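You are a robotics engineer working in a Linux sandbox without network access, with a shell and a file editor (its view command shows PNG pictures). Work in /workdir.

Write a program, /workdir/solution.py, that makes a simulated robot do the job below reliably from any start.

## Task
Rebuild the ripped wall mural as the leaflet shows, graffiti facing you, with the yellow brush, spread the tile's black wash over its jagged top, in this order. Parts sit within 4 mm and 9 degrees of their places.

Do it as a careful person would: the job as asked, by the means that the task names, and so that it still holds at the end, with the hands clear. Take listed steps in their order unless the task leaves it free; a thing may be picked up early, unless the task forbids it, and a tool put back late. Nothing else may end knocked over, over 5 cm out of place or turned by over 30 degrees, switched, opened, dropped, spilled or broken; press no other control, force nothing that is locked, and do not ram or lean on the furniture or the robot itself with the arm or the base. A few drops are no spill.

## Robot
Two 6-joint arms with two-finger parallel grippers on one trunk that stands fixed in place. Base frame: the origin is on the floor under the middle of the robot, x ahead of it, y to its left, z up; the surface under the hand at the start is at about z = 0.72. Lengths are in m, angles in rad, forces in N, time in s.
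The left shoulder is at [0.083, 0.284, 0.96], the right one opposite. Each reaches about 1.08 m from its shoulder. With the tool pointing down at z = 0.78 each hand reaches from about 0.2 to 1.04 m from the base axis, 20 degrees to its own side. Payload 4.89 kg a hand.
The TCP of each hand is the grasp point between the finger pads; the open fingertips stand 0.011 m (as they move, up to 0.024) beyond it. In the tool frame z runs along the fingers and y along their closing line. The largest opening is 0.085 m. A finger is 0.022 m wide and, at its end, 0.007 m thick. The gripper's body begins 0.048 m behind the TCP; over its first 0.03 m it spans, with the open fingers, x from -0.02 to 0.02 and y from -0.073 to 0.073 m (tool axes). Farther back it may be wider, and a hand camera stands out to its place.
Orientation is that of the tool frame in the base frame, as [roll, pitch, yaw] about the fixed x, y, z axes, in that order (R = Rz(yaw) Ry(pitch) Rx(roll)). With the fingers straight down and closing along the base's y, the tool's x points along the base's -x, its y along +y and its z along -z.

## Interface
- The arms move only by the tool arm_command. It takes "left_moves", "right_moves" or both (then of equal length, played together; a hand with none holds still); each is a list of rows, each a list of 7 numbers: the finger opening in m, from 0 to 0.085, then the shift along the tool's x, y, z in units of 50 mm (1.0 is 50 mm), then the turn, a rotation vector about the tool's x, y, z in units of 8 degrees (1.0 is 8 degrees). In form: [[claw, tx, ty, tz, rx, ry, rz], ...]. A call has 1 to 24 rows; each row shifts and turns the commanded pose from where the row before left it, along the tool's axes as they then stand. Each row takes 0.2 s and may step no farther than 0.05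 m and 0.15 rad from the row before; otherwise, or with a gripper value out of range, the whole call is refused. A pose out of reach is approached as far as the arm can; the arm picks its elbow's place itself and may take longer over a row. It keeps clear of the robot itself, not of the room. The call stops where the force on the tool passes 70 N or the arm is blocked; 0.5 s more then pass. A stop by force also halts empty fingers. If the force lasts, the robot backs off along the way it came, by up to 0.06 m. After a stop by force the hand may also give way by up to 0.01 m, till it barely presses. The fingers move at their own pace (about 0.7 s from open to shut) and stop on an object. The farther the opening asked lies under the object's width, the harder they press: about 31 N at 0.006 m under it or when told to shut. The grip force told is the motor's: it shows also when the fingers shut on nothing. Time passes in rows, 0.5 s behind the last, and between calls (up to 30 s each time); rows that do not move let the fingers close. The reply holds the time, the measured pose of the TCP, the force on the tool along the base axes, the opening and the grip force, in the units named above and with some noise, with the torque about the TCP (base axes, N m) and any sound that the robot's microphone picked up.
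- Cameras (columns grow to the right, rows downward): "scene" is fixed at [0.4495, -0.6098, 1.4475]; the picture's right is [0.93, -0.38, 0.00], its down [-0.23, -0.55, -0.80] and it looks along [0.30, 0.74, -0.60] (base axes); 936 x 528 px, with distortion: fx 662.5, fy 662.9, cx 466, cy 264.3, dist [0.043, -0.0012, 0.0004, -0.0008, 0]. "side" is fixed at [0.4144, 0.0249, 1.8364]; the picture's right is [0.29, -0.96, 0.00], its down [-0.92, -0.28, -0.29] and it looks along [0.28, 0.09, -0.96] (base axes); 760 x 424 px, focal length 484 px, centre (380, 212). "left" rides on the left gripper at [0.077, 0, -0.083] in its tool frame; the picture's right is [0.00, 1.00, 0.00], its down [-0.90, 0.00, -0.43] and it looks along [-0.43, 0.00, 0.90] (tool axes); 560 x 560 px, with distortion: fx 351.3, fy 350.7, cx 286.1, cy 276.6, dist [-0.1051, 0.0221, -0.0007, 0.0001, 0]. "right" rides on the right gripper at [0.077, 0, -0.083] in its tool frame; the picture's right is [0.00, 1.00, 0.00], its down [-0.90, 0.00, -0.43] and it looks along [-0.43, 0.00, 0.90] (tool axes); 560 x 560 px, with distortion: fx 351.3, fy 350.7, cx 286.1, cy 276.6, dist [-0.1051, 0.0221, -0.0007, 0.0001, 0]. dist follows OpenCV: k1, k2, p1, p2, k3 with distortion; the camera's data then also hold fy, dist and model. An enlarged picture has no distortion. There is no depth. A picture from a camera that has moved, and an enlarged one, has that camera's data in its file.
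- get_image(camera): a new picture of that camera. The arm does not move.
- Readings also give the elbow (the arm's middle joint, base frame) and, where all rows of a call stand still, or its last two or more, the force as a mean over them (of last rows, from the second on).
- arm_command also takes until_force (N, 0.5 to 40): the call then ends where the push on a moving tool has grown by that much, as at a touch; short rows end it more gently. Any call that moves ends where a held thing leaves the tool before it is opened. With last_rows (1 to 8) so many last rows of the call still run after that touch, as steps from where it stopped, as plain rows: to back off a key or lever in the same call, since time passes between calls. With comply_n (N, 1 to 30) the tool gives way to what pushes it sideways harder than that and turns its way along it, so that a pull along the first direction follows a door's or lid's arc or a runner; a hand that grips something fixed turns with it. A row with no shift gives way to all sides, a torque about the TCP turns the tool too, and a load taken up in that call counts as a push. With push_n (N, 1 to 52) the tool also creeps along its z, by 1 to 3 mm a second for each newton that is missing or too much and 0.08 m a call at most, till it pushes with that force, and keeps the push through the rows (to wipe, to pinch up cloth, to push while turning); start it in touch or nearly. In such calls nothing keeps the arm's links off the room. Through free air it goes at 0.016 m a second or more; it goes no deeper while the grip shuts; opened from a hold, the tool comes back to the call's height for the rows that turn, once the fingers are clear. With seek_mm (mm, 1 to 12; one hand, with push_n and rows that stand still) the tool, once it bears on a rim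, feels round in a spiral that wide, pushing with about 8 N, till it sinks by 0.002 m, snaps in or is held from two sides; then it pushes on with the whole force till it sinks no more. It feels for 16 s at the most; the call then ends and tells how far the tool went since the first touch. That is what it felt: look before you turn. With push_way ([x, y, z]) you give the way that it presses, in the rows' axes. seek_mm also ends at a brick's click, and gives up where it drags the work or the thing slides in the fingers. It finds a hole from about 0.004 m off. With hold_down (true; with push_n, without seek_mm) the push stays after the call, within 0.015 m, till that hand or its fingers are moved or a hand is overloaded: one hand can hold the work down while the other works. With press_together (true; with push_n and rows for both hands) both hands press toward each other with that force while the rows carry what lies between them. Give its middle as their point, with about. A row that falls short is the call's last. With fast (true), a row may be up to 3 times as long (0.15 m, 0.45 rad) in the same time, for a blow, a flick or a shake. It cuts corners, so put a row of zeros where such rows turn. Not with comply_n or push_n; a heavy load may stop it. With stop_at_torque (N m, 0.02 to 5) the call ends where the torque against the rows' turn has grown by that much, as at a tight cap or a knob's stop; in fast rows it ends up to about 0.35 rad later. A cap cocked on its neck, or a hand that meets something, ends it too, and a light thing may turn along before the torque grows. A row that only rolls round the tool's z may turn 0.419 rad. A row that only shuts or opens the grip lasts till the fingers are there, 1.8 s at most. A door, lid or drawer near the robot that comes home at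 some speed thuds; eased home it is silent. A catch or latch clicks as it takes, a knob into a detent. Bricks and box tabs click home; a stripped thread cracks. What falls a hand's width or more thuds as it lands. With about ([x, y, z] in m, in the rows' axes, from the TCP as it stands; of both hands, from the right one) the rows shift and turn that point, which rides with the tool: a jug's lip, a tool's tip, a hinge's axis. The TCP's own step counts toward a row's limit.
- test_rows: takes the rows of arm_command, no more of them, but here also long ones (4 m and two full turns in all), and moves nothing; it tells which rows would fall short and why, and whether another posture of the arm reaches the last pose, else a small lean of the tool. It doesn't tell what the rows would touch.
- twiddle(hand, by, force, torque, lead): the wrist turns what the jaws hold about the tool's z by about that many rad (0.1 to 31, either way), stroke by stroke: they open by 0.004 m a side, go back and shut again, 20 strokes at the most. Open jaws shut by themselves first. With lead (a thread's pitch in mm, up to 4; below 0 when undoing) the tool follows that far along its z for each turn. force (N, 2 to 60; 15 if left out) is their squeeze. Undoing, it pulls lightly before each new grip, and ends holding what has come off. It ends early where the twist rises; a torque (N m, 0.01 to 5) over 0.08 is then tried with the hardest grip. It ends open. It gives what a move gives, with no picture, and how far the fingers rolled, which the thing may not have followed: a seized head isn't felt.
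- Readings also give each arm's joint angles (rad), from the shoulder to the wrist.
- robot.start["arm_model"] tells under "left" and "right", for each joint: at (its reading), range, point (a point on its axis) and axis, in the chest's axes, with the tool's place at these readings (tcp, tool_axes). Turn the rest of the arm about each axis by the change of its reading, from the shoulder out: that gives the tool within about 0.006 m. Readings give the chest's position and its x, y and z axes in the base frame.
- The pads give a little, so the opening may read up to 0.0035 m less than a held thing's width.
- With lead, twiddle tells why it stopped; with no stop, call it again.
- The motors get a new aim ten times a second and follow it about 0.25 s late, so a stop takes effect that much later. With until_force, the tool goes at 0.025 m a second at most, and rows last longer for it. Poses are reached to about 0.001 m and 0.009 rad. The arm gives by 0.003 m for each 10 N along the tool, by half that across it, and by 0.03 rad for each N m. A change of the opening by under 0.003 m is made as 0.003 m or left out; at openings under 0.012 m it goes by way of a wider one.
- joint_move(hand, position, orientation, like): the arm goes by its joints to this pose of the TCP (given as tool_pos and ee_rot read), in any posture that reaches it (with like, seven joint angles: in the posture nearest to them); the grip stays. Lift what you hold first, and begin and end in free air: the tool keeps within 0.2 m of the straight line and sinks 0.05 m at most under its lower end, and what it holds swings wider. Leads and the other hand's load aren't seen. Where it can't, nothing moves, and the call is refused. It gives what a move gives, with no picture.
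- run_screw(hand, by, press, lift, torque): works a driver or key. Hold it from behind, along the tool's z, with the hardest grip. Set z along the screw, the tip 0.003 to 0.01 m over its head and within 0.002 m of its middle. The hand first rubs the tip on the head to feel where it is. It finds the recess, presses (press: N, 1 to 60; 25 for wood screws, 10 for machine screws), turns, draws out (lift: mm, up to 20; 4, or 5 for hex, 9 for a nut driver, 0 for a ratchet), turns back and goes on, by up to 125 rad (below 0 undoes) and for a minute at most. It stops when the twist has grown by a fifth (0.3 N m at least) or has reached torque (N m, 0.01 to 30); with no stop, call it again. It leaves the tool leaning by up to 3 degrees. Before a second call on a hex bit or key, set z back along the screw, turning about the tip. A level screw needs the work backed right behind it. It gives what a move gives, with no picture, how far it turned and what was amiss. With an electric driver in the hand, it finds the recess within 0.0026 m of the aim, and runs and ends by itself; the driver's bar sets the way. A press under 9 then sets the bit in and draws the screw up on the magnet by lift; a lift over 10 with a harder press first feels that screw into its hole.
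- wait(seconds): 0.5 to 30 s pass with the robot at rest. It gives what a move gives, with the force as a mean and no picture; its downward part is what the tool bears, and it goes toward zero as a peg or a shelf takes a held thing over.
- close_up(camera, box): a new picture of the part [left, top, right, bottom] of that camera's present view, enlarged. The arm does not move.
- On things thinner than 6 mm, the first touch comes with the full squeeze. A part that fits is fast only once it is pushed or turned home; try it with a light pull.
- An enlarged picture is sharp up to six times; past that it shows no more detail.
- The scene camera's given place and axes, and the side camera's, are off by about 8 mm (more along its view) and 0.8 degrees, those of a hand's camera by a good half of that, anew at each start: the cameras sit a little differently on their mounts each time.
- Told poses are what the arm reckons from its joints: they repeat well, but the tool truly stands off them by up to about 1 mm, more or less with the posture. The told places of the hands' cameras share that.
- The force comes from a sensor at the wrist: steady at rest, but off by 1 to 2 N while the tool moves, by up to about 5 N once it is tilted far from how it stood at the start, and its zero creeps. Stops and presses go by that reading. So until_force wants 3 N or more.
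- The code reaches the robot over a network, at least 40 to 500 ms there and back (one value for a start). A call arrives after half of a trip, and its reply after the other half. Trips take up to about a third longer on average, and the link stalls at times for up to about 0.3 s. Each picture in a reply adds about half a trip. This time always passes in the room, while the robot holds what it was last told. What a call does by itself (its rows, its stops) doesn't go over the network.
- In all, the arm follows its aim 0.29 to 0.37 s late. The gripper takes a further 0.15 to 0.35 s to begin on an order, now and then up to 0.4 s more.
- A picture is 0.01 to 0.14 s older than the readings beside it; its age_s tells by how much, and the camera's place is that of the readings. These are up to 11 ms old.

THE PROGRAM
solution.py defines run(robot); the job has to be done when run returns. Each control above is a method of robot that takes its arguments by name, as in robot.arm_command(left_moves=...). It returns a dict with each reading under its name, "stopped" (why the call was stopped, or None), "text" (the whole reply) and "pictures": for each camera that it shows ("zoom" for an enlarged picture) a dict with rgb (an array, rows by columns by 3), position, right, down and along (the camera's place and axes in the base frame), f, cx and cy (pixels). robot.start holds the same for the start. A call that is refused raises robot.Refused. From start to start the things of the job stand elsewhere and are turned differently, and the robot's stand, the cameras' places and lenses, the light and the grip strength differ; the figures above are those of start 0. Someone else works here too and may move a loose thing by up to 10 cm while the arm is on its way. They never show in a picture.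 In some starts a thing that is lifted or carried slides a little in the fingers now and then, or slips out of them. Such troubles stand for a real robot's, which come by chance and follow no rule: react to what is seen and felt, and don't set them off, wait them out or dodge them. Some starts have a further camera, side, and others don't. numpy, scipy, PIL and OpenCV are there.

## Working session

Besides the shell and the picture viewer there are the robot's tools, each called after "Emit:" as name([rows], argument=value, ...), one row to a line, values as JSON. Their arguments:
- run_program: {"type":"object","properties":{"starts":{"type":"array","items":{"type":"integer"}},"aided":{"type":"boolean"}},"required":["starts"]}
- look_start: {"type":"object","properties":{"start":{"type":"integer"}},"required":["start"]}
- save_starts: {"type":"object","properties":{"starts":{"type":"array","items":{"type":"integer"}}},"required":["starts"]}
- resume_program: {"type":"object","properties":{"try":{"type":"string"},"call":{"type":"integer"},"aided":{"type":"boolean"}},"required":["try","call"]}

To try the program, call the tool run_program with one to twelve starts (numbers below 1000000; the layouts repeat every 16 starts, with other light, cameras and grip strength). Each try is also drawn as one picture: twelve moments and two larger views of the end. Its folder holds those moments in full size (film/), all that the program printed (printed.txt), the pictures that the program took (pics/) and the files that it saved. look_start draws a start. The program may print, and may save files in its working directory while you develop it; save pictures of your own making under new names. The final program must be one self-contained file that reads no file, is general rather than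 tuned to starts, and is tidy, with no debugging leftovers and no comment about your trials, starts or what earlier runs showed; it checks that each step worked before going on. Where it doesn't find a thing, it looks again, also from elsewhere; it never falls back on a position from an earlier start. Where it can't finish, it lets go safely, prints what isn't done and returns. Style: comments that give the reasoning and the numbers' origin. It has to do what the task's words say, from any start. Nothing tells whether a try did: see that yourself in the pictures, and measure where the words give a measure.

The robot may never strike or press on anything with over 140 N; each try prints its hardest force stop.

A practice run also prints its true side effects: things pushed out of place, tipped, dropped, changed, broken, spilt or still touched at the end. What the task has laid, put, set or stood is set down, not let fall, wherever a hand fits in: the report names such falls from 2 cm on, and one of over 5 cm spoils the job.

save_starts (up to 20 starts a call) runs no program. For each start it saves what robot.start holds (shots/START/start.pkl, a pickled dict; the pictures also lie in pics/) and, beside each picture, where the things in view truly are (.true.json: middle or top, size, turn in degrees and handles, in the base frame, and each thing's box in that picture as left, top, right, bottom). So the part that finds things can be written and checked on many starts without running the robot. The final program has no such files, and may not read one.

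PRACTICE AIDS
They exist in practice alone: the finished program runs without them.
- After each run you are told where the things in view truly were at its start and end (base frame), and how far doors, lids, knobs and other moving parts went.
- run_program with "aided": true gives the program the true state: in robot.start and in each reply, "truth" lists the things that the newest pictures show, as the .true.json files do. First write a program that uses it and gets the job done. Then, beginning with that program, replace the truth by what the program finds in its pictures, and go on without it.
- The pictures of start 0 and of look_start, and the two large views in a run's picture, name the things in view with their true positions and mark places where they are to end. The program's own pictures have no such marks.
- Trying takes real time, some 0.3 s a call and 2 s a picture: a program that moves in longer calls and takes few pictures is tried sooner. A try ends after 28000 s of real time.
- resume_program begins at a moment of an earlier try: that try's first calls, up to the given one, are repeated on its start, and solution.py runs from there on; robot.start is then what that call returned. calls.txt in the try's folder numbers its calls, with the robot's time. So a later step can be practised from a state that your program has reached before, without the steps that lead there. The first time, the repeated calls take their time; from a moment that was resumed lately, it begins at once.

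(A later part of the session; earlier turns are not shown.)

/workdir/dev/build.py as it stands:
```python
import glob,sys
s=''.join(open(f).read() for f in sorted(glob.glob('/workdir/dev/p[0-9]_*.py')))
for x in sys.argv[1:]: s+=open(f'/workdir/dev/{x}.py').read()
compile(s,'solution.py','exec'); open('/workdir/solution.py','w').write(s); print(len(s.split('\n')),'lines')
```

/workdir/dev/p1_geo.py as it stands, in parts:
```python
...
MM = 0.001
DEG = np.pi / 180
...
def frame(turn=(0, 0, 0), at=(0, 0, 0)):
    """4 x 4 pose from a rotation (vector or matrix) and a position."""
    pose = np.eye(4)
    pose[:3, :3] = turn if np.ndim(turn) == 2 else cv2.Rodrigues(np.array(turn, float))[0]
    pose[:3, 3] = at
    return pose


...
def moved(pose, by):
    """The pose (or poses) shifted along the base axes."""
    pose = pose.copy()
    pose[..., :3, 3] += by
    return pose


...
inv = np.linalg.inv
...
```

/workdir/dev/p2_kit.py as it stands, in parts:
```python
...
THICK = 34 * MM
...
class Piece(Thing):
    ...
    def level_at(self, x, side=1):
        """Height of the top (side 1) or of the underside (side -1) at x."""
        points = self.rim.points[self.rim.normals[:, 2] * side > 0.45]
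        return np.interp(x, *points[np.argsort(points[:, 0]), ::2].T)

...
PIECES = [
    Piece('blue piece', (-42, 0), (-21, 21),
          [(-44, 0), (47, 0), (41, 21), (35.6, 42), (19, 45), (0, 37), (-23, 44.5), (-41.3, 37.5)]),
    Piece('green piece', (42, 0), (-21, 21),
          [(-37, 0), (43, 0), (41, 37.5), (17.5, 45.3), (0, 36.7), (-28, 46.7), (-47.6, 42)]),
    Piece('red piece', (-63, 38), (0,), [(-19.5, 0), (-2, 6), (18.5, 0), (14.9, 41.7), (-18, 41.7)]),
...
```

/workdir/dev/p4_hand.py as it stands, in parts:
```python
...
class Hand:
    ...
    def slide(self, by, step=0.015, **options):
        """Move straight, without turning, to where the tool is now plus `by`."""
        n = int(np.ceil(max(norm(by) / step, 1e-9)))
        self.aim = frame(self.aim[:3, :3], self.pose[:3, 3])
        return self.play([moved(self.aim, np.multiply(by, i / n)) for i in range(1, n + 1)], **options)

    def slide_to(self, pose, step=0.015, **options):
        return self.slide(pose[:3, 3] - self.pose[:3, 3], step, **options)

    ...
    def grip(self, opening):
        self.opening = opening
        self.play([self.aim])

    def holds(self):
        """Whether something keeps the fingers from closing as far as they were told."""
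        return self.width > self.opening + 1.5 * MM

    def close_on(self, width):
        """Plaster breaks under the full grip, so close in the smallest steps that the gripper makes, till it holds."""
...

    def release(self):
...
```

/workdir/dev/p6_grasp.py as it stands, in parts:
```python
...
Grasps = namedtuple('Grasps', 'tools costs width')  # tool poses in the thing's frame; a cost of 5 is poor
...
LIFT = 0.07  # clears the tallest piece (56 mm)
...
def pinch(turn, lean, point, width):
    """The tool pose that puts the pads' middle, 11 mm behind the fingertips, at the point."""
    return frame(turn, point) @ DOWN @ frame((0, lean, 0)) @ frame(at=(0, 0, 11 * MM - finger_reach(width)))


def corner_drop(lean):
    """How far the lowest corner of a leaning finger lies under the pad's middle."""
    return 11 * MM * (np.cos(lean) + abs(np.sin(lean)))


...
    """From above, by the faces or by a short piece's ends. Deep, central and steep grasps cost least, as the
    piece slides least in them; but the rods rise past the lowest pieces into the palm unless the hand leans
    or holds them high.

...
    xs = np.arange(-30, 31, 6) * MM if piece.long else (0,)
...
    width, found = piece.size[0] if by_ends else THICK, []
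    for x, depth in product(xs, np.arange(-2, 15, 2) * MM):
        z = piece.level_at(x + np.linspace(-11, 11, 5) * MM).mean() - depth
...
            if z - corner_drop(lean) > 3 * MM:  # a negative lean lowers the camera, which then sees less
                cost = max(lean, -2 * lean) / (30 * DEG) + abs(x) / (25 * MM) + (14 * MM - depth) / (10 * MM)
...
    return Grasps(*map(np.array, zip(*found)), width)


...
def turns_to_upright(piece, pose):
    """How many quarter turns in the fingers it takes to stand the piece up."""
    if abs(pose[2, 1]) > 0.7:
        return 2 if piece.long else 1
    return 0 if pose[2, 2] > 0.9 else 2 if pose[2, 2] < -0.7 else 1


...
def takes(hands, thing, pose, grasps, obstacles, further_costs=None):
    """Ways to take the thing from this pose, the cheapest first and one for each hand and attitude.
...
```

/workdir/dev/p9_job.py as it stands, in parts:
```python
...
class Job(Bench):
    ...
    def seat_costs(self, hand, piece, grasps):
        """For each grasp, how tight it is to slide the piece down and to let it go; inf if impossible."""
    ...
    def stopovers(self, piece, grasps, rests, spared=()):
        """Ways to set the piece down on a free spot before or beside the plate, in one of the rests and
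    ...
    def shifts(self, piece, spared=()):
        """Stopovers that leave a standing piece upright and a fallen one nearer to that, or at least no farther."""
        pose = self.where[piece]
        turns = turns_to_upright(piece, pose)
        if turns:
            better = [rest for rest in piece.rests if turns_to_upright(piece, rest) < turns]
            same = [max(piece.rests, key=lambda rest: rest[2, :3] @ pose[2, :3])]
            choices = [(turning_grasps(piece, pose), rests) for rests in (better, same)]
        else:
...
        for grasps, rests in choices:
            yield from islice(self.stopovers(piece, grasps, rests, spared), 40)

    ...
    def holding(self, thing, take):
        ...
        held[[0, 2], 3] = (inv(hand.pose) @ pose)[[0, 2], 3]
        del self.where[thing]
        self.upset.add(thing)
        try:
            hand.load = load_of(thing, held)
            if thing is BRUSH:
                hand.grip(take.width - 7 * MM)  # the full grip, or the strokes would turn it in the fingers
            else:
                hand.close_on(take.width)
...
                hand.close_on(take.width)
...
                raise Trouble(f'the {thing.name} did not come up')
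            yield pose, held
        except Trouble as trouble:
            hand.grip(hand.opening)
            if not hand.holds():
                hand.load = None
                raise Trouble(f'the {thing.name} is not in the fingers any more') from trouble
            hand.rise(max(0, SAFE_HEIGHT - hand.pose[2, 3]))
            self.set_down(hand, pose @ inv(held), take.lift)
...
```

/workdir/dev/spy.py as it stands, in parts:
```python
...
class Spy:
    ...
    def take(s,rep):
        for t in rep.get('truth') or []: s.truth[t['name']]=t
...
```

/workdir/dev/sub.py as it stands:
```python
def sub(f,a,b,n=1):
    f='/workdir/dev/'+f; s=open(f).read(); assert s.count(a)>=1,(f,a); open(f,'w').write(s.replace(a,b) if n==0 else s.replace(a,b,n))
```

```bash
cd /workdir/dev && python3 - <<'E'
from sub import sub
sub('p6_grasp.py','''def upright_grasps(piece, by_ends=False):
    """From above, by the faces or by a short piece's ends. Deep, central and steep grasps cost least, as the
    piece slides least in them; but the rods rise past the lowest pieces into the palm unless the hand leans
    or holds them high."""
    xs = np.arange(-30, 31, 6) * MM if piece.long else (0,)
    width, found = piece.size[0] if by_ends else THICK, []
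    for x, depth in product(xs, np.arange(-2, 15, 2) * MM):
        z = piece.level_at(x + np.linspace(-11, 11, 5) * MM).mean() - depth
        for side, lean in product(np.array([0, 180]) * DEG + by_ends * 90 * DEG, np.arange(-40, 41, 10) * DEG):
            if z - corner_drop(lean) > 3 * MM:  # a negative lean lowers the camera, which then sees less
                cost = max(lean, -2 * lean) / (30 * DEG) + abs(x) / (25 * MM) + (14 * MM - depth) / (10 * MM)
                found.append((pinch((0, 0, side), lean, (x, 0, z), width), cost))
    return Grasps(*map(np.array, zip(*found)), width)
''','''def upright_grasps(piece, by_ends=False, stretched=False):
    """From above, by the faces or by a short piece's ends. Deep, central and steep grasps cost least, as the
    piece slides least in them; but the rods rise past the lowest pieces into the palm unless the hand leans
    or holds them high.

    Stretched grasps lean farther, and tilt the pads against the faces by 8 degrees. That gains 4 cm of reach,
    and a piece that is set down so tilted rocks back onto its foot, since it tips only at 30 degrees."""
    xs = np.arange(-30, 31, 6) * MM if piece.long else (0,)
    leans = np.arange(-40, 61 if stretched else 41, 10) * DEG
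    turns = [frame((tilt * DEG, 0, 0)) @ frame((0, 0, (side + 90 * by_ends) * DEG))
             for tilt in ((-8, 8) if stretched else (0,)) for side in (0, 180)]
    width, found = piece.size[0] if by_ends else THICK, []
    for x, depth in product(xs, np.arange(-2, 15, 2) * MM):
        z = piece.level_at(x + np.linspace(-11, 11, 5) * MM).mean() - depth
        for turn, lean in product(turns, leans):
            if z - corner_drop(lean) > 3 * MM:  # a negative lean lowers the camera, which then sees less
                cost = max(lean, -2 * lean) / (30 * DEG) + abs(x) / (25 * MM) + (14 * MM - depth) / (10 * MM)
                found.append((pinch(turn[:3, :3], lean, (x, 0, z), width), cost))
    return Grasps(*map(np.array, zip(*found)), width)
''')
sub('p9_job.py','''            choices = [(upright_grasps(piece, by_ends), piece.rests[:1]) for by_ends in {False, not piece.long}]
''','''            choices = ((upright_grasps(piece, by_ends, stretched), piece.rests[:1])
                       for stretched in (False, True) for by_ends in {False, not piece.long})
''')
sub('p4_hand.py','''        for opening in width + 3 * MM - np.arange(5) * 3.2 * MM:
            self.grip(opening)
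            if self.holds():
                return
''','''        while not self.holds() and self.opening > width - 9 * MM:
            self.grip(min(self.opening - 3.2 * MM, width + 3 * MM))
''')
sub('p9_job.py','''                hand.close_on(take.width)
            if not (hand.holds() and hand.slide(take.lift) and hand.holds()):
''','''                hand.close_on(take.width)
                hand.slide(take.lift / LIFT * 4 * MM)  # off the table, a piece held askew lines up and gets loose
                hand.close_on(take.width)
            if not (hand.holds() and hand.slide_to(moved(pose @ inv(held), take.lift)) and hand.holds()):
''')
E
cat > ex_force.py <<'E'


# ==== experiment: force the rarely used grasps
_nm=Job.next_move; FORCED=set()
def nm(self,piece):
    if piece not in FORCED and not turns_to_upright(piece,self.where[piece]):
        FORCED.add(piece)
        k=PIECES.index(piece)
        by_ends=not piece.long and piece is not PIECES[3]
        g=upright_grasps(piece,by_ends,piece is not PIECES[2])
        if k in (1,4):
            steep=np.abs(g.tools[:,0,2])>0.72
            g=Grasps(g.tools[steep],g.costs[steep],g.width)
        grasps=upright_grasps(piece); sc={h:self.seat_costs(h,piece,grasps) for h in self.hands}
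        m=next(((t,s) for t,s in islice(self.stopovers(piece,g,piece.rests[:1]),40) if any(x.cost<4.5 for x in self.takes(piece,s,grasps,sc))),None)
        print('FORCED',piece.name,by_ends,None if m is None else m[0].tool[:3,2].round(2))
        if m: return m
    return _nm(self,piece)
Job.next_move=nm
E
cd .. && python3 dev/build.py spy ex_force && (time python3 dev/t_mc2.py 1 0 4 13 15) 2>&1 | tail
```

```text
1773 lines
BAD 15 blue [1.038 0.332] 70 base [0.82 0.12]  no hand gets at the blue piece gap known 30 clutter 30 free takes 0
1 of 64 others 0

real	1m4.426s
user	1m3.005s
sys	0m1.417s
```

Emit:
run_program(starts=[3,6], aided=true)

```text
start 3: the program ran to its end; ended at 1377 s after 522 calls; force stops 0; side effects: none; picture: runs/023_start3/film.png
truly, at the start (base frame, m): blue wall piece middle [0.816, -0.197, 0.743], turned -131.0 degrees; green wall piece middle [0.8, 0.314, 0.744], turned -82.0 degrees; red wall piece middle [0.929, -0.202, 0.741], turned 154.0 degrees; purple wall piece middle [0.925, 0.088, 0.741], turned -142.0 degrees; yellow wall piece middle [0.769, 0.465, 0.741], turned -18.0 degrees; small wall piece middle [0.727, -0.042, 0.736], turned 161.0 degrees; jagged wall top middle [0.671, 0.357, 0.748], turned -64.0 degrees; yellow brush middle [0.625, 0.045, 0.744], turned -83.0 degrees; wash tile middle [0.65, -0.2, 0.724], turned -87.0 degrees; brush rest middle [0.624, 0.054, 0.732], turned -83.0 degrees; mould plate middle [0.71, -0.342, 0.75], turned -90.0 degrees; mould plate middle [0.71, -0.386, 0.75], turned -90.0 degrees
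truly, at the end (base frame, m): blue wall piece middle [0.82, 0.11, 0.763], turned -90.0 degrees; green wall piece middle [0.82, 0.03, 0.764], turned -90.0 degrees; red wall piece middle [0.82, 0.134, 0.799], turned -90.0 degrees; purple wall piece middle [0.819, 0.008, 0.799], turned -90.0 degrees; yellow wall piece middle [0.82, 0.071, 0.799], turned -90.0 degrees; small wall piece middle [0.819, 0.009, 0.836], turned -90.0 degrees; jagged wall top middle [0.821, 0.089, 0.848], turned 90.0 degrees; yellow brush middle [0.624, 0.044, 0.744], turned -83.0 degrees; mould plate middle [0.71, -0.518, 0.75], turned -90.0 degrees; mould plate middle [0.71, -0.474, 0.75], turned -90.0 degrees; mould plate middle [0.71, -0.43, 0.75], turned -90.0 degrees
28|78s cal True [0.8196 0.0706] -89.99 [[0.2, -0.5, 4.7], [-1.0, -0.3, 4.4]] 25 cpu 1
67|183s survey 39 cpu 19 174 blue[-0.7 -0.6 0.0|0.5] green[-1.2 0.3 0.0|0.4] red[0.4 -1.2 0.0|0.5] purple[0.4 -0.5 0.0|-0.3] yellow[-0.3 0.1 0.0|0.3] small[0.0 -0.2 0.0|-1.0] jagged[1.1 -0.2 0.0|-0.1] tile[-0.8 0.6 4.0|90.3] brush[0.1 -0.3 0.0|-0.5]
FORCED blue piece False [ 0.   -0.14 -0.99]
67|183s blue r c0.0 lean-0 FERRY [ 0.77 -0.21] w34
106|284s blue l c1.6 lean40 hover [0.6 -0.1 0.0|-0.4] n6 mount n7 | h 1 [-1.2 -0.4 0.0|0.0]
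FORCED green piece False [ 0.77  0.09 -0.64]
106|284s green l c1.7 lean49 FERRY [0.71 0.23] w34
145|391s green r c1.9 lean40 hover [-0.2 -0.1 0.0|-0.2] n7 mount n9 | h 1 [0.4 -0.4 0.0|0.0]
FORCED red piece True [ 0.  0. -1.]
145|391s red r c0.0 lean-0 FERRY [ 0.77 -0.21] w38
180|473s red l c0.6 lean10 hover [0.3 0.2 0.0|0.5] n6 mount n7 | h None [-343.8 43.6 58.0|1.0]
the red piece does not show on its rods; looking again
205|527s survey 24 cpu 2 167 red[-0.1 0.6 0.0|0.3] purple[0.3 -0.9 0.0|-0.1] yellow[-0.2 0.1 0.0|0.2] small[-0.4 -0.0 0.0|-0.8] jagged[1.9 -0.2 0.0|-0.1] tile[-0.4 0.8 4.0|90.2] brush[0.1 0.3 0.0|-0.5]
224|569s red l c0.6 lean10 hover [0.2 0.3 0.0|0.2] n5 mount n7 | h 0 [-0.0 0.6 0.0|0.0]
FORCED purple piece False [ 0.    0.14 -0.99]
224|569s purple l c0.0 lean-0 FERRY [0.77 0.23] w34
261|654s purple l c0.0 lean-0 hover [-1.2 -0.8 0.0|0.2] n5 mount n7 | h 0 [0.4 0.6 0.0|0.0]
FORCED yellow piece False [-0.77  0.09 -0.64]
261|654s yellow l c1.9 lean49 FERRY [0.77 0.39] w34
297|735s yellow l c0.0 lean-0 hover [-0.9 0.1 0.0|-0.1] n5 mount n7 | h 1 [-1.1 -0.4 0.0|0.0]
FORCED small piece True [ 0.    0.14 -0.99]
297|735s small l c0.8 lean-8 FERRY [ 0.71 -0.01] w37
333|814s small l c0.6 lean-0 hover [-0.5 -0.6 0.0|-0.0] n5 mount n7 | h 0 [0.4 0.6 0.0|0.0]
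FORCED jagged top False [ 0.   -0.14 -0.99]
333|814s jagged l c0.0 lean-0 FERRY [0.68 0.39] w34
the jagged top does not show where it was set down; looking again
377|912s survey 24 cpu 7 186 jagged[-1.2 0.1 0.0|0.5] tile[-1.5 0.3 4.0|90.2] brush[-0.1 0.0 0.0|-0.1]
396|954s jagged l c0.0 lean-0 hover [-1.1 -0.4 0.0|0.3] n5 mount n7 | h 1 [0.8 -0.4 0.0|0.0]
406|979s cover None
tip [61.5 64.4] tip [61.3 64.1] tip [60.4 64.7] 459|1164s cover 0.948
tip [60.7 64.6] tip [60.2 64.7] tip [60.7 64.2] 512|1347s cover 0.964
521|1371s brush [0.8 -0.2 0.0|-0.3]
The mural is rebuilt and its top is washed.
522|1377s end

start 6: the program ran to its end; ended at 1591 s after 699 calls; force stops 0; side effects: none; picture: runs/023_start6/film.png
truly, at the start (base frame, m): blue wall piece middle [0.908, -0.295, 0.743], turned -120.0 degrees; green wall piece middle [0.768, 0.228, 0.744], turned -97.0 degrees; red wall piece middle [0.869, -0.177, 0.741], turned 97.0 degrees; purple wall piece middle [0.705, 0.081, 0.741], turned 86.0 degrees; yellow wall piece middle [0.9, 0.363, 0.741], turned 55.0 degrees; small wall piece middle [0.781, -0.336, 0.736], turned -6.0 degrees; jagged wall top middle [0.649, 0.263, 0.748], turned -47.0 degrees; yellow brush middle [0.668, -0.066, 0.744], turned -65.0 degrees; wash tile middle [0.65, -0.25, 0.724], turned -87.0 degrees; mould plate middle [0.71, -0.392, 0.75], turned -90.0 degrees; brush rest middle [0.663, -0.058, 0.732], turned -65.0 degrees; mould plate middle [0.71, -0.436, 0.75], turned -90.0 degrees; mould plate middle [0.71, -0.48, 0.75], turned -90.0 degrees; plate holder middle [0.71, -0.48, 0.727], turned -90.0 degrees
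truly, at the end (base frame, m): blue wall piece middle [0.819, 0.061, 0.763], turned -90.0 degrees; green wall piece middle [0.82, -0.02, 0.764], turned -89.0 degrees; red wall piece middle [0.819, 0.084, 0.799], turned -90.0 degrees; purple wall piece middle [0.82, -0.042, 0.799], turned -90.0 degrees; yellow wall piece middle [0.819, 0.021, 0.799], turned -90.0 degrees; small wall piece middle [0.819, -0.041, 0.836], turned -89.0 degrees; jagged wall top middle [0.757, 0.137, 0.749], turned 82.0 degrees; yellow brush middle [0.668, -0.066, 0.744], turned -65.0 degrees; mould plate middle [0.71, -0.524, 0.75], turned -90.0 degrees; mould plate middle [0.71, -0.48, 0.75], turned -90.0 degrees; mould plate middle [0.71, -0.568, 0.75], turned -90.0 degrees; mould plate middle [0.71, -0.436, 0.75], turned -90.0 degrees
 n5 mount n7 | h 0 [1.0 0.0 0.0|0.3]
FORCED small piece True [ 0.   -0.14 -0.99]
392|918s small r c0.6 lean8 FERRY [ 0.77 -0.3 ] w37
429|1000s small r c0.6 lean-0 hover [1.2 0.6 0.0|-0.3] n5 mount n7 | h 0 [1.5 0.3 0.0|-0.7]
FORCED jagged top False [ 0.   -0.14 -0.99]
429|1000s jagged l c0.0 lean-0 FERRY [0.62 0.26] w34
   STOP 438 ['build:jagged'] stopped in row 1 (left hand): the held thing left the tool; the commanded pose is now the measured one
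the jagged top does not show where it was set down; looking again
473|1100s survey 24 cpu 8 179 jagged[1.0 -2.0 0.0|0.2] tile[0.6 -0.1 4.0|90.4] brush[1.2 -1.8 0.0|0.4]
   STOP 484 ['build:jagged', 'mount'] stopped in row 5 (left hand): the held thing left the tool; the commanded pose is now the measured one
    484 ['build:jagged', 'mount'] ['heard: thud']
the jagged top is not in the fingers any more; looking again
the left hand was stopped on its way; looking again
the left hand was stopped on its way; looking again
521|1202s survey 23 cpu 8 188 jagged[0.5 -2.2 0.0|-0.0] tile[0.3 -0.1 4.0|90.5] brush[0.9 -1.8 0.0|0.4]
   STOP 532 ['build:jagged', 'mount'] stopped in row 11 (left hand): the held thing left the tool; the commanded pose is now the measured one
    532 ['build:jagged', 'mount'] ['heard: thud']
the jagged top is not in the fingers any more; looking again
569|1302s survey 35 cpu 8 188 jagged?tilt 58 d [ 52. 615. -31.] tile[0.4 0.7 4.0|90.7] brush[1.1 -0.7 0.0|0.2]
569|1302s jagged r c2.3 lean-30 FERRY [ 0.77 -0.18] w34
the jagged top is not where it was seen; looking again
594|1353s survey 21 cpu 8 207 jaggedNone tile[0.5 0.6 4.0|90.4] brush[1.4 -1.3 0.0|0.2]
596|1361s jagged r c2.3 lean-30 FERRY [ 0.77 -0.18] w34 | h None tilt 58 d [-62.  98. -99.]
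the jagged top was not found; looking again
621|1416s survey 24 cpu 10 230 jaggedNone tile[0.2 0.0 4.0|90.4] brush[0.9 -1.6 0.0|0.4]
623|1421s | h None tilt 58 d [-62.  98. -99.]
the jagged top was not found; looking again
662|1508s survey 38 cpu 10 188 jagged?tilt 58 d [ 54. 616. -31.] tile[0.5 0.4 4.0|90.7] brush[1.3 -1.2 0.0|0.2]
662|1508s jagged r c3.3 lean30 FERRY [0.65 0.18] w34
the jagged top is not where it was seen; looking again
695|1579s survey 30 cpu 9 204 jaggedNone tile[0.4 -0.0 4.0|90.5] brush[1.3 -1.6 0.0|0.3]
697|1584s jagged r c3.3 lean30 FERRY [0.65 0.18] w34 | h None tilt 58 d [-62.  98. -99.]
the jagged top was not found; looking again
Gave up: ten attempts were not enough. Not done: mounting the jagged top, the wash
699|1590s end
```

View /workdir/runs/023_start6/film.png

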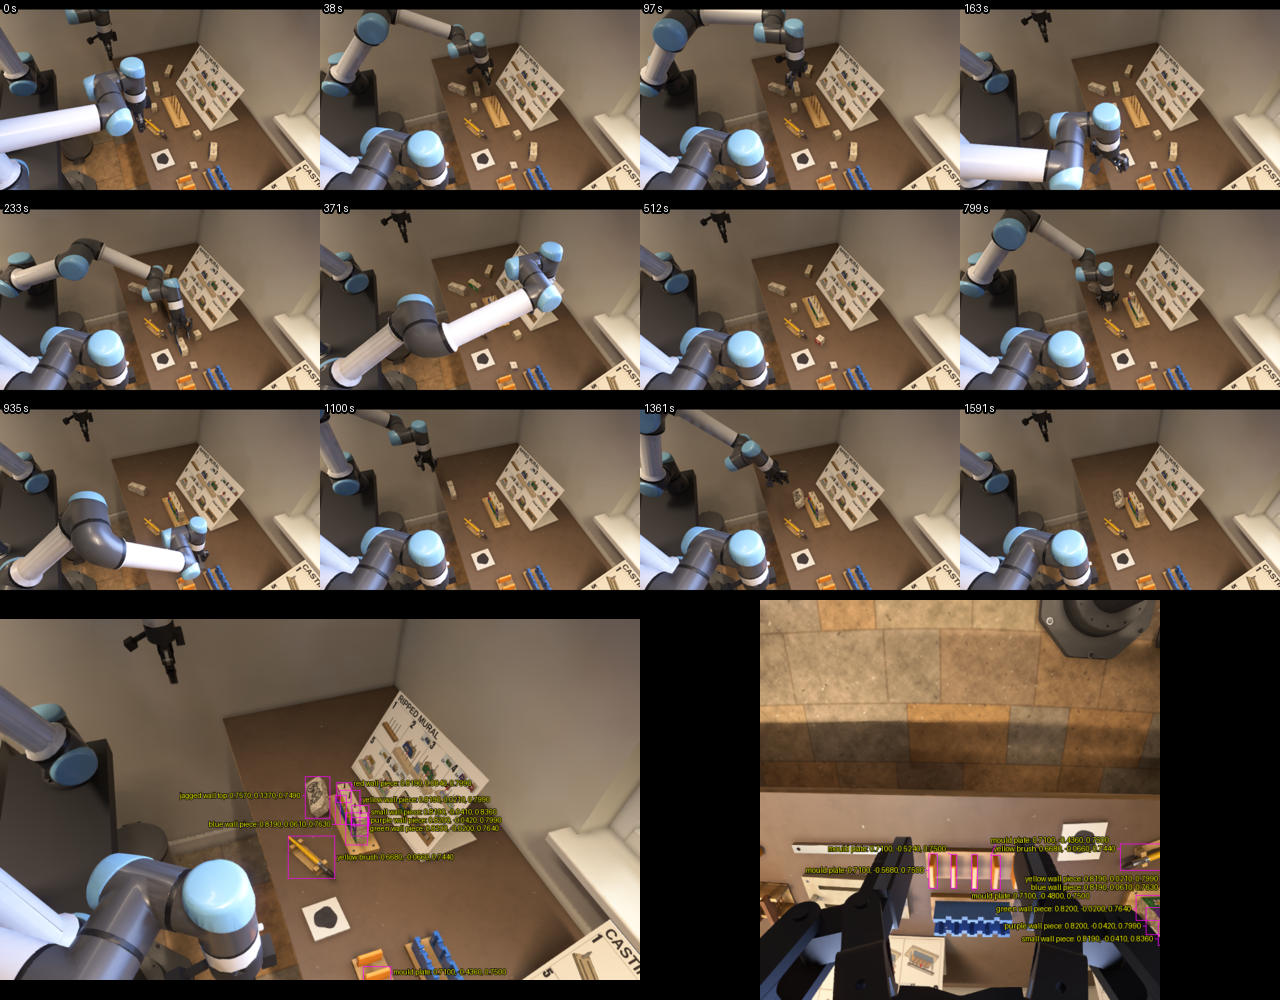

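```bash
cd /workdir && head -c 3500 runs/023_start6/printed.txt; echo; cat dev/calls.py; python3 dev/calls.py runs/023_start6 429 450; python3 dev/calls.py runs/023_start6 473 492;  python3 dev/calls.py runs/023_start6 521 536
```

```text
28|75s cal True [0.819  0.0195] -89.68 [[0.0, 0.4, -4.3], [0.3, -2.2, 2.6]] 25 cpu 1
67|177s survey 39 cpu 18 195 blue[-0.5 -1.0 0.0|1.2] green[0.3 -1.6 0.0|-0.9] red[0.1 0.2 0.0|0.4] purple[-0.6 0.9 0.0|0.0] yellow[-1.5 0.7 0.0|-0.0] small[1.2 -0.1 0.0|0.2] jagged[0.7 0.4 0.0|0.6] tile[0.5 0.0 4.0|90.6] brush[1.6 -1.9 0.0|0.2]
FORCED blue piece False [ 0.   -0.14 -0.99]
67|177s blue r c0.0 lean-0 FERRY [ 0.77 -0.22] w34
105|272s blue l c1.6 lean40 hover [0.3 -0.5 0.0|0.4] n6 mount n7 | h 0 [-0.1 -0.2 0.0|0.3]
FORCED green piece False [ 0.77 -0.09 -0.64]
105|272s green l c1.7 lean49 FERRY [0.77 0.26] w34
138|352s green l c2.5 lean-0 hover [0.8 -1.2 0.0|0.4] n5 mount n8 | h None [270.0 -89.9 20.0|-28.7]
the green piece does not show on its rods; looking again
161|400s survey 22 cpu 2 169 green[0.2 -1.6 0.0|0.3] red[0.1 0.3 0.0|0.7] purple[-0.4 0.6 0.0|0.4] yellow[-2.2 1.1 0.0|-0.1] small[1.6 -0.3 0.0|-0.9] jagged[1.0 1.0 0.0|0.8] tile[0.5 0.5 4.0|90.3] brush[1.3 -1.1 0.0|0.0]
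181|449s green l c2.5 lean-0 hover [0.7 -1.3 0.0|0.4] n5 mount n8 | h 0 [0.5 -0.8 0.0|-0.7]
FORCED red piece True [-0. -0. -1.]
181|449s red r c0.0 lean-0 FERRY [ 0.77 -0.18] w38
the left hand was stopped on its way; looking again
the left hand was stopped on its way; looking again
225|549s survey 21 cpu 1 190 red[-0.3 -0.2 0.0|0.7] purple[-0.4 0.9 0.0|0.4] yellow[-1.6 0.9 0.0|0.1] small[1.3 -0.2 0.0|-0.6] jagged[0.8 0.5 0.0|0.7] tile[0.3 0.2 4.0|90.5] brush[1.1 -1.4 0.0|0.3]
242|592s red r c0.3 lean10 hover [-0.2 0.4 0.0|0.8] n6 mount n7 | h None [-205.1 174.4 58.0|-29.7]
the red piece does not show on its rods; looking again
the left hand was stopped on its way; looking again
the left hand was stopped on its way; looking again
the left hand was stopped on its way; looking again
the left hand was stopped on its way; looking again
299|709s survey 21 cpu 2 192 red[-0.2 -0.0 0.0|0.1] purple[-0.6 0.8 0.0|0.3] yellow[-2.0 1.0 0.0|0.1] small[1.4 0.1 0.0|-0.1] jagged[0.8 0.6 0.0|0.6] tile[0.3 0.3 4.0|90.6] brush[1.1 -1.4 0.0|0.2]
318|754s red l c0.3 lean10 hover [-0.5 -0.6 0.0|0.6] n5 mount n7 | h 0 [0.1 -0.3 0.0|-0.7]
FORCED purple piece False [ 0.   -0.14 -0.99]
318|754s purple l c0.0 lean-0 FERRY [0.68 0.1 ] w34
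   STOP 325 ['build:purple'] stopped in row 1 (left hand): the held thing left the tool; the commanded pose is now the measured one
355|831s purple l c0.0 lean-0 hover [0.3 -1.7 0.0|0.2] n5 mount n7 | h 0 [1.5 -0.6 0.0|0.3]
FORCED yellow piece False [ 0.77  0.09 -0.64]
355|831s yellow l c1.7 lean49 FERRY [0.77 0.22] w34
392|918s yellow l c0.2 lean-0 hover [1.9 -0.8 0.0|-0.1] n5 mount n7 | h 0 [1.0 0.0 0.0|0.3]
FORCED small piece True [ 0.   -0.14 -0.99]
392|918s small r c0.6 lean8 FERRY [ 0.77 -0.3 ] w37
429|1000s small r c0.6 lean-0 hover [1.2 0.6 0.0|-0.3] n5 mount n7 | h 0 [1.5 0.3 0.0|-0.7]
FORCED jagged top False [ 0.   -0.14 -0.99]
429|1000s jagged l c0.0 lean-0 FERRY [0.62 0.26] w34
   STOP 438 ['build:jagged'] stopped in row 1 (left hand): the held thing left the tool; the commanded pose is now the measured one
the jagged top does not show where it was set down; looking again
473|1100s survey 24 cpu 8 179 jagged[1.0 -2.0 0.0|0.2] tile[0.6 -0.1 4.0|90.4] brush[1.2 -1.8 0.0|0.4]
   STOP 484 ['build:jagged', 'mount'] stopped in row 5 (left hand): the held thing left the tool; the commanded pose is now the measured one
    484 ['build:jagged', 'mount'] ['heard: thud']
the jagged top is not in the fingers any more; looking again
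the left hand was stopped on 
import json,sys,numpy as np
C=json.load(open(sys.argv[1]+'/calls.json'))
for c in C:
    if int(sys.argv[2])<=c['n']<=int(sys.argv[3]):
        r=c['rep']; kw=c['kw']; side='left' if 'left_moves' in kw or kw.get('camera')=='left' else 'right'
        if c['k']=='close_up': print(c['n'],c['tag'],'look',side); continue
        print(c['n'],c['tag'],side[0],len(kw.get(side+'_moves',[])),{k:v for k,v in kw.items() if 'moves' not in k and k!='push_way'} or '',np.round(r[side+'_tool_pos'],4),r[side+'_contact_force'],r[side+'_gripper_width'],r[side+'_grip_force'],(r['stopped'] or '')[:60])
429 build:small height_on_rods:small view_face:small look right
430 build:jagged close_in:jagged r 14  [ 0.4223 -0.5006  1.0791] [0.7, 0.5, 0.3] 0.0517 0.2 
431 build:jagged close_in:jagged l 21  [0.6461 0.2607 0.8402] [-0.6, -0.3, 1.0] 0.0524 0.1 
432 build:jagged close_in:jagged look left
433 build:jagged close_in:jagged l 1  [0.6452 0.261  0.8227] [-0.9, -0.6, 0.9] 0.0524 0.1 
434 build:jagged close_in:jagged l 11 {'until_force': 6} [0.6474 0.261  0.7695] [-0.7, -0.6, 0.2] 0.0524 0.0 
435 build:jagged close_in:jagged look left
436 build:jagged l 1  [0.6474 0.261  0.7697] [-0.5, -0.8, 0.7] 0.0376 0.6 
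437 build:jagged l 1  [0.6473 0.2609 0.7699] [-0.8, -1.2, 1.0] 0.0369 8.6 
438 build:jagged l 1  [0.6475 0.2621 0.7734] [-1.0, -0.3, 0.1] 0.034 1.0 stopped in row 1 (left hand): the held thing left the tool; 
439 build:jagged l 1  [0.6475 0.2621 0.7732] [-1.2, -0.6, 0.6] 0.034 8.0 
440 build:jagged l 5  [0.6475 0.261  0.8396] [-0.3, -1.0, -0.5] 0.034 8.2 
441 build:jagged set_down l 24  [0.6247 0.26   0.8398] [0.2, 0.3, -0.6] 0.034 8.2 
442 build:jagged set_down l 8  [0.6194 0.2598 0.8396] [0.8, -0.1, 0.6] 0.034 7.8 
443 build:jagged set_down l 12 {'until_force': 6} [0.6185 0.2601 0.7848] [0.5, -0.4, 0.5] 0.034 8.0 
444 build:jagged set_down l 16 {'until_force': 4} [0.6188 0.2603 0.7727] [-0.4, 0.1, 1.5] 0.034 8.0 stopped in row 11 (left hand): the force on the tool changed
445 build:jagged set_down l 1  [0.6188 0.2603 0.7727] [-0.4, -0.1, 0.8] 0.0517 0.1 
446 build:jagged set_down l 5  [0.6194 0.2594 0.8397] [0.0, 0.1, 0.7] 0.0517 0.1 
447 build:jagged view_face:jagged l 6  [0.5038 0.1915 0.8979] [-0.3, 0.1, 0.8] 0.0517 0.1 
448 build:jagged view_face:jagged look left
449 retreat l 6  [0.5039 0.1908 0.9996] [0.1, -0.1, 0.4] 0.0517 0.1 
450 survey l 15  [0.4227 0.4198 1.0824] [0.1, -0.1, 0.9] 0.0517 0.1 
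473 survey identify view_face:jagged look left
474 build:jagged close_in:jagged l 21  [0.61   0.2598 0.839 ] [0.0, 0.4, 1.0] 0.0517 0.0 
475 build:jagged close_in:jagged look left
476 build:jagged close_in:jagged l 1  [0.6099 0.2601 0.8218] [-0.1, -0.2, 1.5] 0.0517 0.1 
477 build:jagged close_in:jagged l 11 {'until_force': 6} [0.6104 0.26   0.7702] [0.3, 0.1, 0.7] 0.0517 0.1 
478 build:jagged close_in:jagged look left
479 build:jagged l 1  [0.6105 0.2601 0.7703] [0.2, -0.2, 0.8] 0.0369 0.1 
480 build:jagged l 1  [0.6105 0.2601 0.7704] [0.4, -0.2, 1.2] 0.034 0.1 
481 build:jagged l 1  [0.6105 0.2601 0.7704] [0.5, -0.1, 1.2] 0.034 8.2 
482 build:jagged l 1  [0.6105 0.2602 0.7737] [-0.1, 0.0, -0.5] 0.034 7.5 
483 build:jagged l 5  [0.6109 0.2601 0.8403] [-0.5, -0.5, -0.1] 0.034 7.8 
484 build:jagged mount l 15  [0.6256 0.2446 0.9722] [-0.4, 0.9, -0.1] 0.0312 0.1 stopped in row 5 (left hand): the held thing left the tool; 
485 build:jagged l 1  [0.6257 0.2444 0.9723] [0.1, 0.0, 0.7] 0.0312 0.1 
486 retreat l 2  [0.6258 0.2444 0.9996] [-0.3, 0.1, 0.7] 0.0312 0.1 
487 survey l 17  [0.422  0.422  1.0827] [0.4, -0.1, 0.3] 0.0312 0.1 
488 survey r 12  [ 0.7288 -0.267   1.0657] [0.4, 0.3, 1.1] 0.0517 0.1 
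489 survey look right
490 survey r 7  [ 0.9195 -0.278   1.0708] [0.2, -0.7, -0.1] 0.0517 0.1 
491 survey look right
492 survey r 17  [ 0.8626 -0.204   1.0673] [0.4, 0.1, 0.4] 0.0517 0.1 
521 survey identify view_face:jagged look left
522 build:jagged close_in:jagged l 9  [0.6148 0.263  0.8402] [0.0, 0.3, 0.5] 0.0521 0.0 
523 build:jagged close_in:jagged look left
524 build:jagged close_in:jagged l 1  [0.6144 0.263  0.8228] [0.8, 0.6, 0.9] 0.0521 0.1 
525 build:jagged close_in:jagged l 11 {'until_force': 6} [0.6147 0.2619 0.7698] [-0.5, 0.2, 0.9] 0.0521 0.0 
526 build:jagged close_in:jagged look left
527 build:jagged l 1  [0.6147 0.2619 0.7698] [-0.4, 0.2, 1.1] 0.0372 0.0 
528 build:jagged l 1  [0.6148 0.2619 0.7699] [-0.1, 0.3, 1.4] 0.034 0.3 
529 build:jagged l 1  [0.6148 0.2619 0.7699] [-0.5, 0.4, 1.2] 0.034 7.9 
530 build:jagged l 1  [0.6148 0.2621 0.7734] [0.7, 0.0, 0.4] 0.034 8.5 
531 build:jagged l 5  [0.6144 0.2619 0.8404] [-0.2, -0.4, -0.5] 0.034 8.5 
532 build:jagged mount l 15  [0.783  0.0812 0.9734] [0.3, -0.4, 0.7] 0.0308 0.0 stopped in row 11 (left hand): the held thing left the tool;
533 build:jagged l 1  [0.7828 0.0815 0.9735] [-0.4, -0.6, 0.7] 0.0308 0.1 
534 retreat l 2  [0.7827 0.0814 0.9993] [0.3, 0.2, 0.4] 0.0308 0.0 
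535 survey l 15  [0.42   0.4201 1.0798] [-0.3, 0.1, 0.6] 0.0308 0.1 
536 survey r 12  [ 0.723  -0.258   1.0636] [0.9, -0.2, 0.5] 0.0517 0.1 
```

```bash
cd /workdir && python3 dev/calls.py runs/023_start3 162 182; echo; python3 dev/calls.py runs/023_start6 122 140; echo; python3 dev/calls.py runs/023_start6 196 206; python3 dev/calls.py runs/023_start6 226 280
```

```text
162 build:red view_face:red r 8  [ 0.6845 -0.1702  0.892 ] [0.1, -0.1, -0.4] 0.054 0.2 
163 build:red view_face:red look right
164 build:red close_in:red r 14  [ 0.4183 -0.4989  1.0809] [0.6, 0.4, -0.2] 0.054 0.1 
165 build:red close_in:red l 21  [ 0.7692 -0.1945  0.8267] [1.6, 1.7, -0.4] 0.054 0.0 
166 build:red close_in:red look left
167 build:red close_in:red l 1  [ 0.7691 -0.1974  0.8087] [1.3, 1.5, -0.1] 0.054 0.1 
168 build:red close_in:red l 10 {'until_force': 6} [ 0.7704 -0.2068  0.7599] [0.9, 0.9, -0.7] 0.054 0.0 
169 build:red close_in:red look left
170 build:red l 1  [ 0.771  -0.2059  0.7639] [0.6, 0.7, -0.4] 0.054 0.2 
171 build:red l 5  [ 0.7702 -0.1944  0.8301] [1.3, 0.6, -0.7] 0.054 0.0 
172 build:red mount l 15  [0.8187 0.1366 0.9028] [1.0, 0.5, -1.0] 0.054 0.0 
173 build:red mount l 5  [0.8198 0.1362 0.8887] [0.9, 0.2, -0.7] 0.054 0.0 
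174 build:red mount l 15 {'until_force': 6} [0.8204 0.1362 0.8678] [1.1, 0.7, -0.8] 0.054 0.0 
175 build:red mount l 7 {'until_force': 10} [0.8197 0.1363 0.8327] [0.5, 0.9, -0.1] 0.054 0.1 
176 build:red mount l 20 {'until_force': 5} [0.8192 0.1364 0.8128] [1.4, 0.9, -0.7] 0.054 0.0 
177 build:red mount l 1  [0.8192 0.1364 0.8121] [0.4, 0.4, -0.1] 0.072 0.2 
178 build:red mount l 5  [0.8198 0.137  0.9031] [0.5, 1.0, -0.6] 0.072 0.1 
179 build:red height_on_rods:red view_face:red l 7  [0.6458 0.2007 0.8899] [0.4, -0.6, 0.3] 0.072 0.1 
180 build:red height_on_rods:red view_face:red look left
181 retreat l 6  [0.6461 0.2004 0.9994] [0.0, -0.7, -0.6] 0.072 0.1 
182 survey l 11  [0.4204 0.419  1.0815] [0.7, 0.7, -0.2] 0.072 0.0 

122 build:green close_in:green l 21  [0.7563 0.2731 0.847 ] [-0.7, 0.1, 0.4] 0.054 0.0 
123 build:green close_in:green look left
124 build:green close_in:green l 1  [0.7573 0.2724 0.8294] [-0.6, 0.1, 0.8] 0.054 0.0 
125 build:green close_in:green l 11 {'until_force': 6} [0.7582 0.2717 0.778 ] [-0.2, -0.1, 0.8] 0.054 0.1 
126 build:green close_in:green look left
127 build:green l 1  [0.7579 0.2717 0.7814] [-0.4, 0.3, -0.2] 0.054 0.1 
128 build:green l 5  [0.7578 0.2712 0.8486] [0.3, 0.2, -0.2] 0.054 0.1 
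129 build:green mount l 12  [ 0.8212 -0.0044  0.9437] [-1.2, -0.3, 0.5] 0.054 0.1 
130 build:green mount l 5  [ 0.8197 -0.005   0.9324] [0.0, 0.1, 1.0] 0.054 0.0 
131 build:green mount l 24 {'until_force': 6} [ 0.8193 -0.0053  0.8962] [-0.7, 0.9, 0.3] 0.054 0.1 
132 build:green mount l 3 {'until_force': 6} [ 0.8196 -0.0054  0.8912] [0.1, 0.4, 0.4] 0.054 0.0 
133 build:green mount l 16 {'until_force': 10} [ 0.8192 -0.0051  0.8134] [-0.8, 1.2, 0.1] 0.054 0.1 
134 build:green mount l 21 {'until_force': 5} [ 0.8194 -0.0048  0.7928] [-0.3, 0.8, 1.7] 0.054 0.1 
135 build:green mount l 1  [ 0.8193 -0.0051  0.7928] [-0.2, -0.7, 3.1] 0.072 0.0 
136 build:green mount l 8  [ 0.8193 -0.005   0.9453] [-0.3, 0.3, 0.1] 0.072 0.0 
137 build:green height_on_rods:green view_face:green l 8  [ 0.6403 -0.0969  0.8562] [-0.7, 0.8, 0.9] 0.072 0.1 
138 build:green height_on_rods:green view_face:green look left
139 retreat l 8  [ 0.6406 -0.0969  1.0001] [-1.0, 0.9, 0.9] 0.072 0.0 
140 survey l 17  [0.4155 0.4171 1.0813] [-0.3, -0.1, 0.0] 0.072 0.1 

196 build:red set_down r 16 {'until_force': 4} [ 0.7712 -0.1807  0.7622] [0.6, 0.0, 0.8] 0.0355 12.2 stopped in row 11 (right hand): the force on the tool change
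197 build:red set_down r 1  [ 0.7713 -0.1807  0.7623] [0.7, 0.1, 0.6] 0.054 0.1 
198 build:red set_down r 5  [ 0.771  -0.1809  0.8302] [0.0, -0.6, -0.5] 0.054 0.1 
199 build:red view_face:red r 16  [ 0.6933 -0.3118  0.8918] [0.4, 0.0, -0.6] 0.054 0.0 
200 build:red view_face:red look right
201 build:red close_in:red r 12  [ 0.4196 -0.4995  1.0786] [0.3, 0.3, -0.2] 0.054 0.1 
202 build:red close_in:red l 21  [ 0.7765 -0.175   0.8281] [0.0, 0.1, 1.3] 0.0517 0.1 
203 retreat l 9  [ 0.7636 -0.1654  1.0003] [0.0, 0.5, 0.6] 0.0517 0.1 
204 survey l 20  [0.4126 0.4155 1.0813] [0.3, 0.1, 0.1] 0.0517 0.1 
205 survey r 10  [ 0.6822 -0.3214  1.0674] [0.4, 0.0, -0.5] 0.054 0.0 
206 survey look right
226 build:red close_in:red l 21  [0.42   0.4156 1.0801] [-0.4, 0.2, 0.6] 0.0517 0.2 
227 build:red close_in:red r 16  [ 0.7712 -0.1839  0.8292] [1.0, -0.1, -0.2] 0.054 0.1 
228 build:red close_in:red look right
229 build:red close_in:red r 1  [ 0.7713 -0.1838  0.8119] [0.6, -0.1, 0.3] 0.054 0.1 
230 build:red close_in:red r 11 {'until_force': 6} [ 0.7719 -0.1837  0.7604] [0.7, -0.1, 0.5] 0.054 0.0 
231 build:red close_in:red look right
232 build:red r 1  [ 0.7721 -0.1839  0.7648] [0.5, 0.3, 0.0] 0.054 0.0 
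233 build:red r 5  [ 0.771  -0.1836  0.8309] [1.3, 0.0, 0.2] 0.054 0.1 
234 build:red mount r 14  [0.8184 0.0804 0.9028] [1.0, -0.1, 0.4] 0.054 0.1 
235 build:red mount r 5  [0.8194 0.0788 0.8887] [0.6, 0.3, -0.2] 0.054 0.0 
236 build:red mount r 14 {'until_force': 6} [0.8192 0.0792 0.8677] [0.3, -0.1, 0.3] 0.054 0.0 
237 build:red mount r 7 {'until_force': 10} [0.8193 0.0792 0.8333] [0.8, 0.2, 0.0] 0.054 0.0 
238 build:red mount r 20 {'until_force': 5} [0.8192 0.0787 0.8128] [0.6, 0.2, 0.0] 0.054 0.0 
239 build:red mount r 1  [0.8192 0.0787 0.8129] [1.0, 0.5, 0.0] 0.072 0.1 
240 build:red mount r 5  [0.8191 0.0782 0.9019] [0.9, -0.3, -0.1] 0.072 0.1 
241 build:red height_on_rods:red view_face:red r 7  [0.6452 0.0139 0.89  ] [-0.4, -0.6, -1.1] 0.072 0.1 
242 build:red height_on_rods:red view_face:red look right
243 retreat r 6  [0.645  0.0144 0.9998] [-0.3, -0.6, -1.5] 0.072 0.1 
244 survey r 14  [ 0.6666 -0.4257  1.0662] [0.0, -0.2, -0.7] 0.072 0.0 
245 survey look right
246 survey r 7  [ 0.846  -0.4256  1.0668] [0.0, 0.1, 0.3] 0.072 0.1 
247 survey look right
248 survey r 7  [ 0.8657 -0.2452  1.0673] [0.2, -0.2, 0.1] 0.072 0.0 
249 survey look right
250 survey r 7  [ 0.6864 -0.2455  1.0672] [0.6, -0.6, -0.3] 0.072 0.1 
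251 survey look right
252 survey r 12  [ 0.4204 -0.4995  1.0791] [0.6, -0.1, 0.3] 0.072 0.1 
253 survey l 16  [ 0.7257 -0.043   1.0663] [-0.5, -0.1, 1.1] 0.0517 0.1 
254 survey look left
255 survey l 19  [0.8753 0.0745 1.0619] [-0.6, 0.4, 0.8] 0.0517 0.2 
256 survey look left
257 survey l 7  [0.8642 0.2607 1.0679] [-1.0, -0.1, 0.8] 0.0517 0.0 
258 survey look left
259 survey l 7  [0.6856 0.2587 1.067 ] [0.1, 0.7, 0.8] 0.0517 0.1 
260 survey look left
261 survey l 6  [0.6642 0.3845 1.0675] [-0.3, 0.1, 0.9] 0.0517 0.1 
262 survey look left
263 survey l 7  [0.8463 0.3873 1.0663] [-0.9, 0.3, 0.8] 0.0517 0.0 
264 survey look left
265 survey identify view_face:red l 18  [ 0.6863 -0.1939  0.891 ] [-0.5, 0.1, 0.8] 0.0517 0.0 
266 retreat l 6  [ 0.6818 -0.1904  0.9992] [0.0, -0.2, 0.0] 0.0517 0.0 
267 survey l 19  [0.4114 0.416  1.0827] [-0.1, 0.3, 0.4] 0.0517 0.1 
268 survey r 10  [ 0.6722 -0.3355  1.067 ] [-0.2, -0.5, -0.5] 0.072 0.1 
269 survey look right
270 survey r 7  [ 0.8511 -0.3351  1.0671] [0.2, 0.0, -0.4] 0.072 0.1 
271 survey look right
272 survey r 7  [ 0.8395 -0.1405  1.0674] [0.2, -0.7, 0.1] 0.072 0.0 
273 survey look right
274 survey r 7  [ 0.6599 -0.1411  1.0669] [0.5, -0.6, -0.2] 0.072 0.1 
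275 survey look right
276 survey r 13  [ 0.4201 -0.4998  1.0801] [0.5, 0.0, -0.8] 0.072 0.0 
277 survey l 16  [ 0.6664 -0.067   1.066 ] [-0.4, -0.4, 0.9] 0.0517 0.0 
278 survey l 16  [0.4132 0.4158 1.0819] [0.2, -0.2, 0.8] 0.0517 0.0 
279 survey r 11  [ 0.6816 -0.2763  1.0664] [0.3, -0.7, -0.1] 0.072 0.2 
280 survey look right
```

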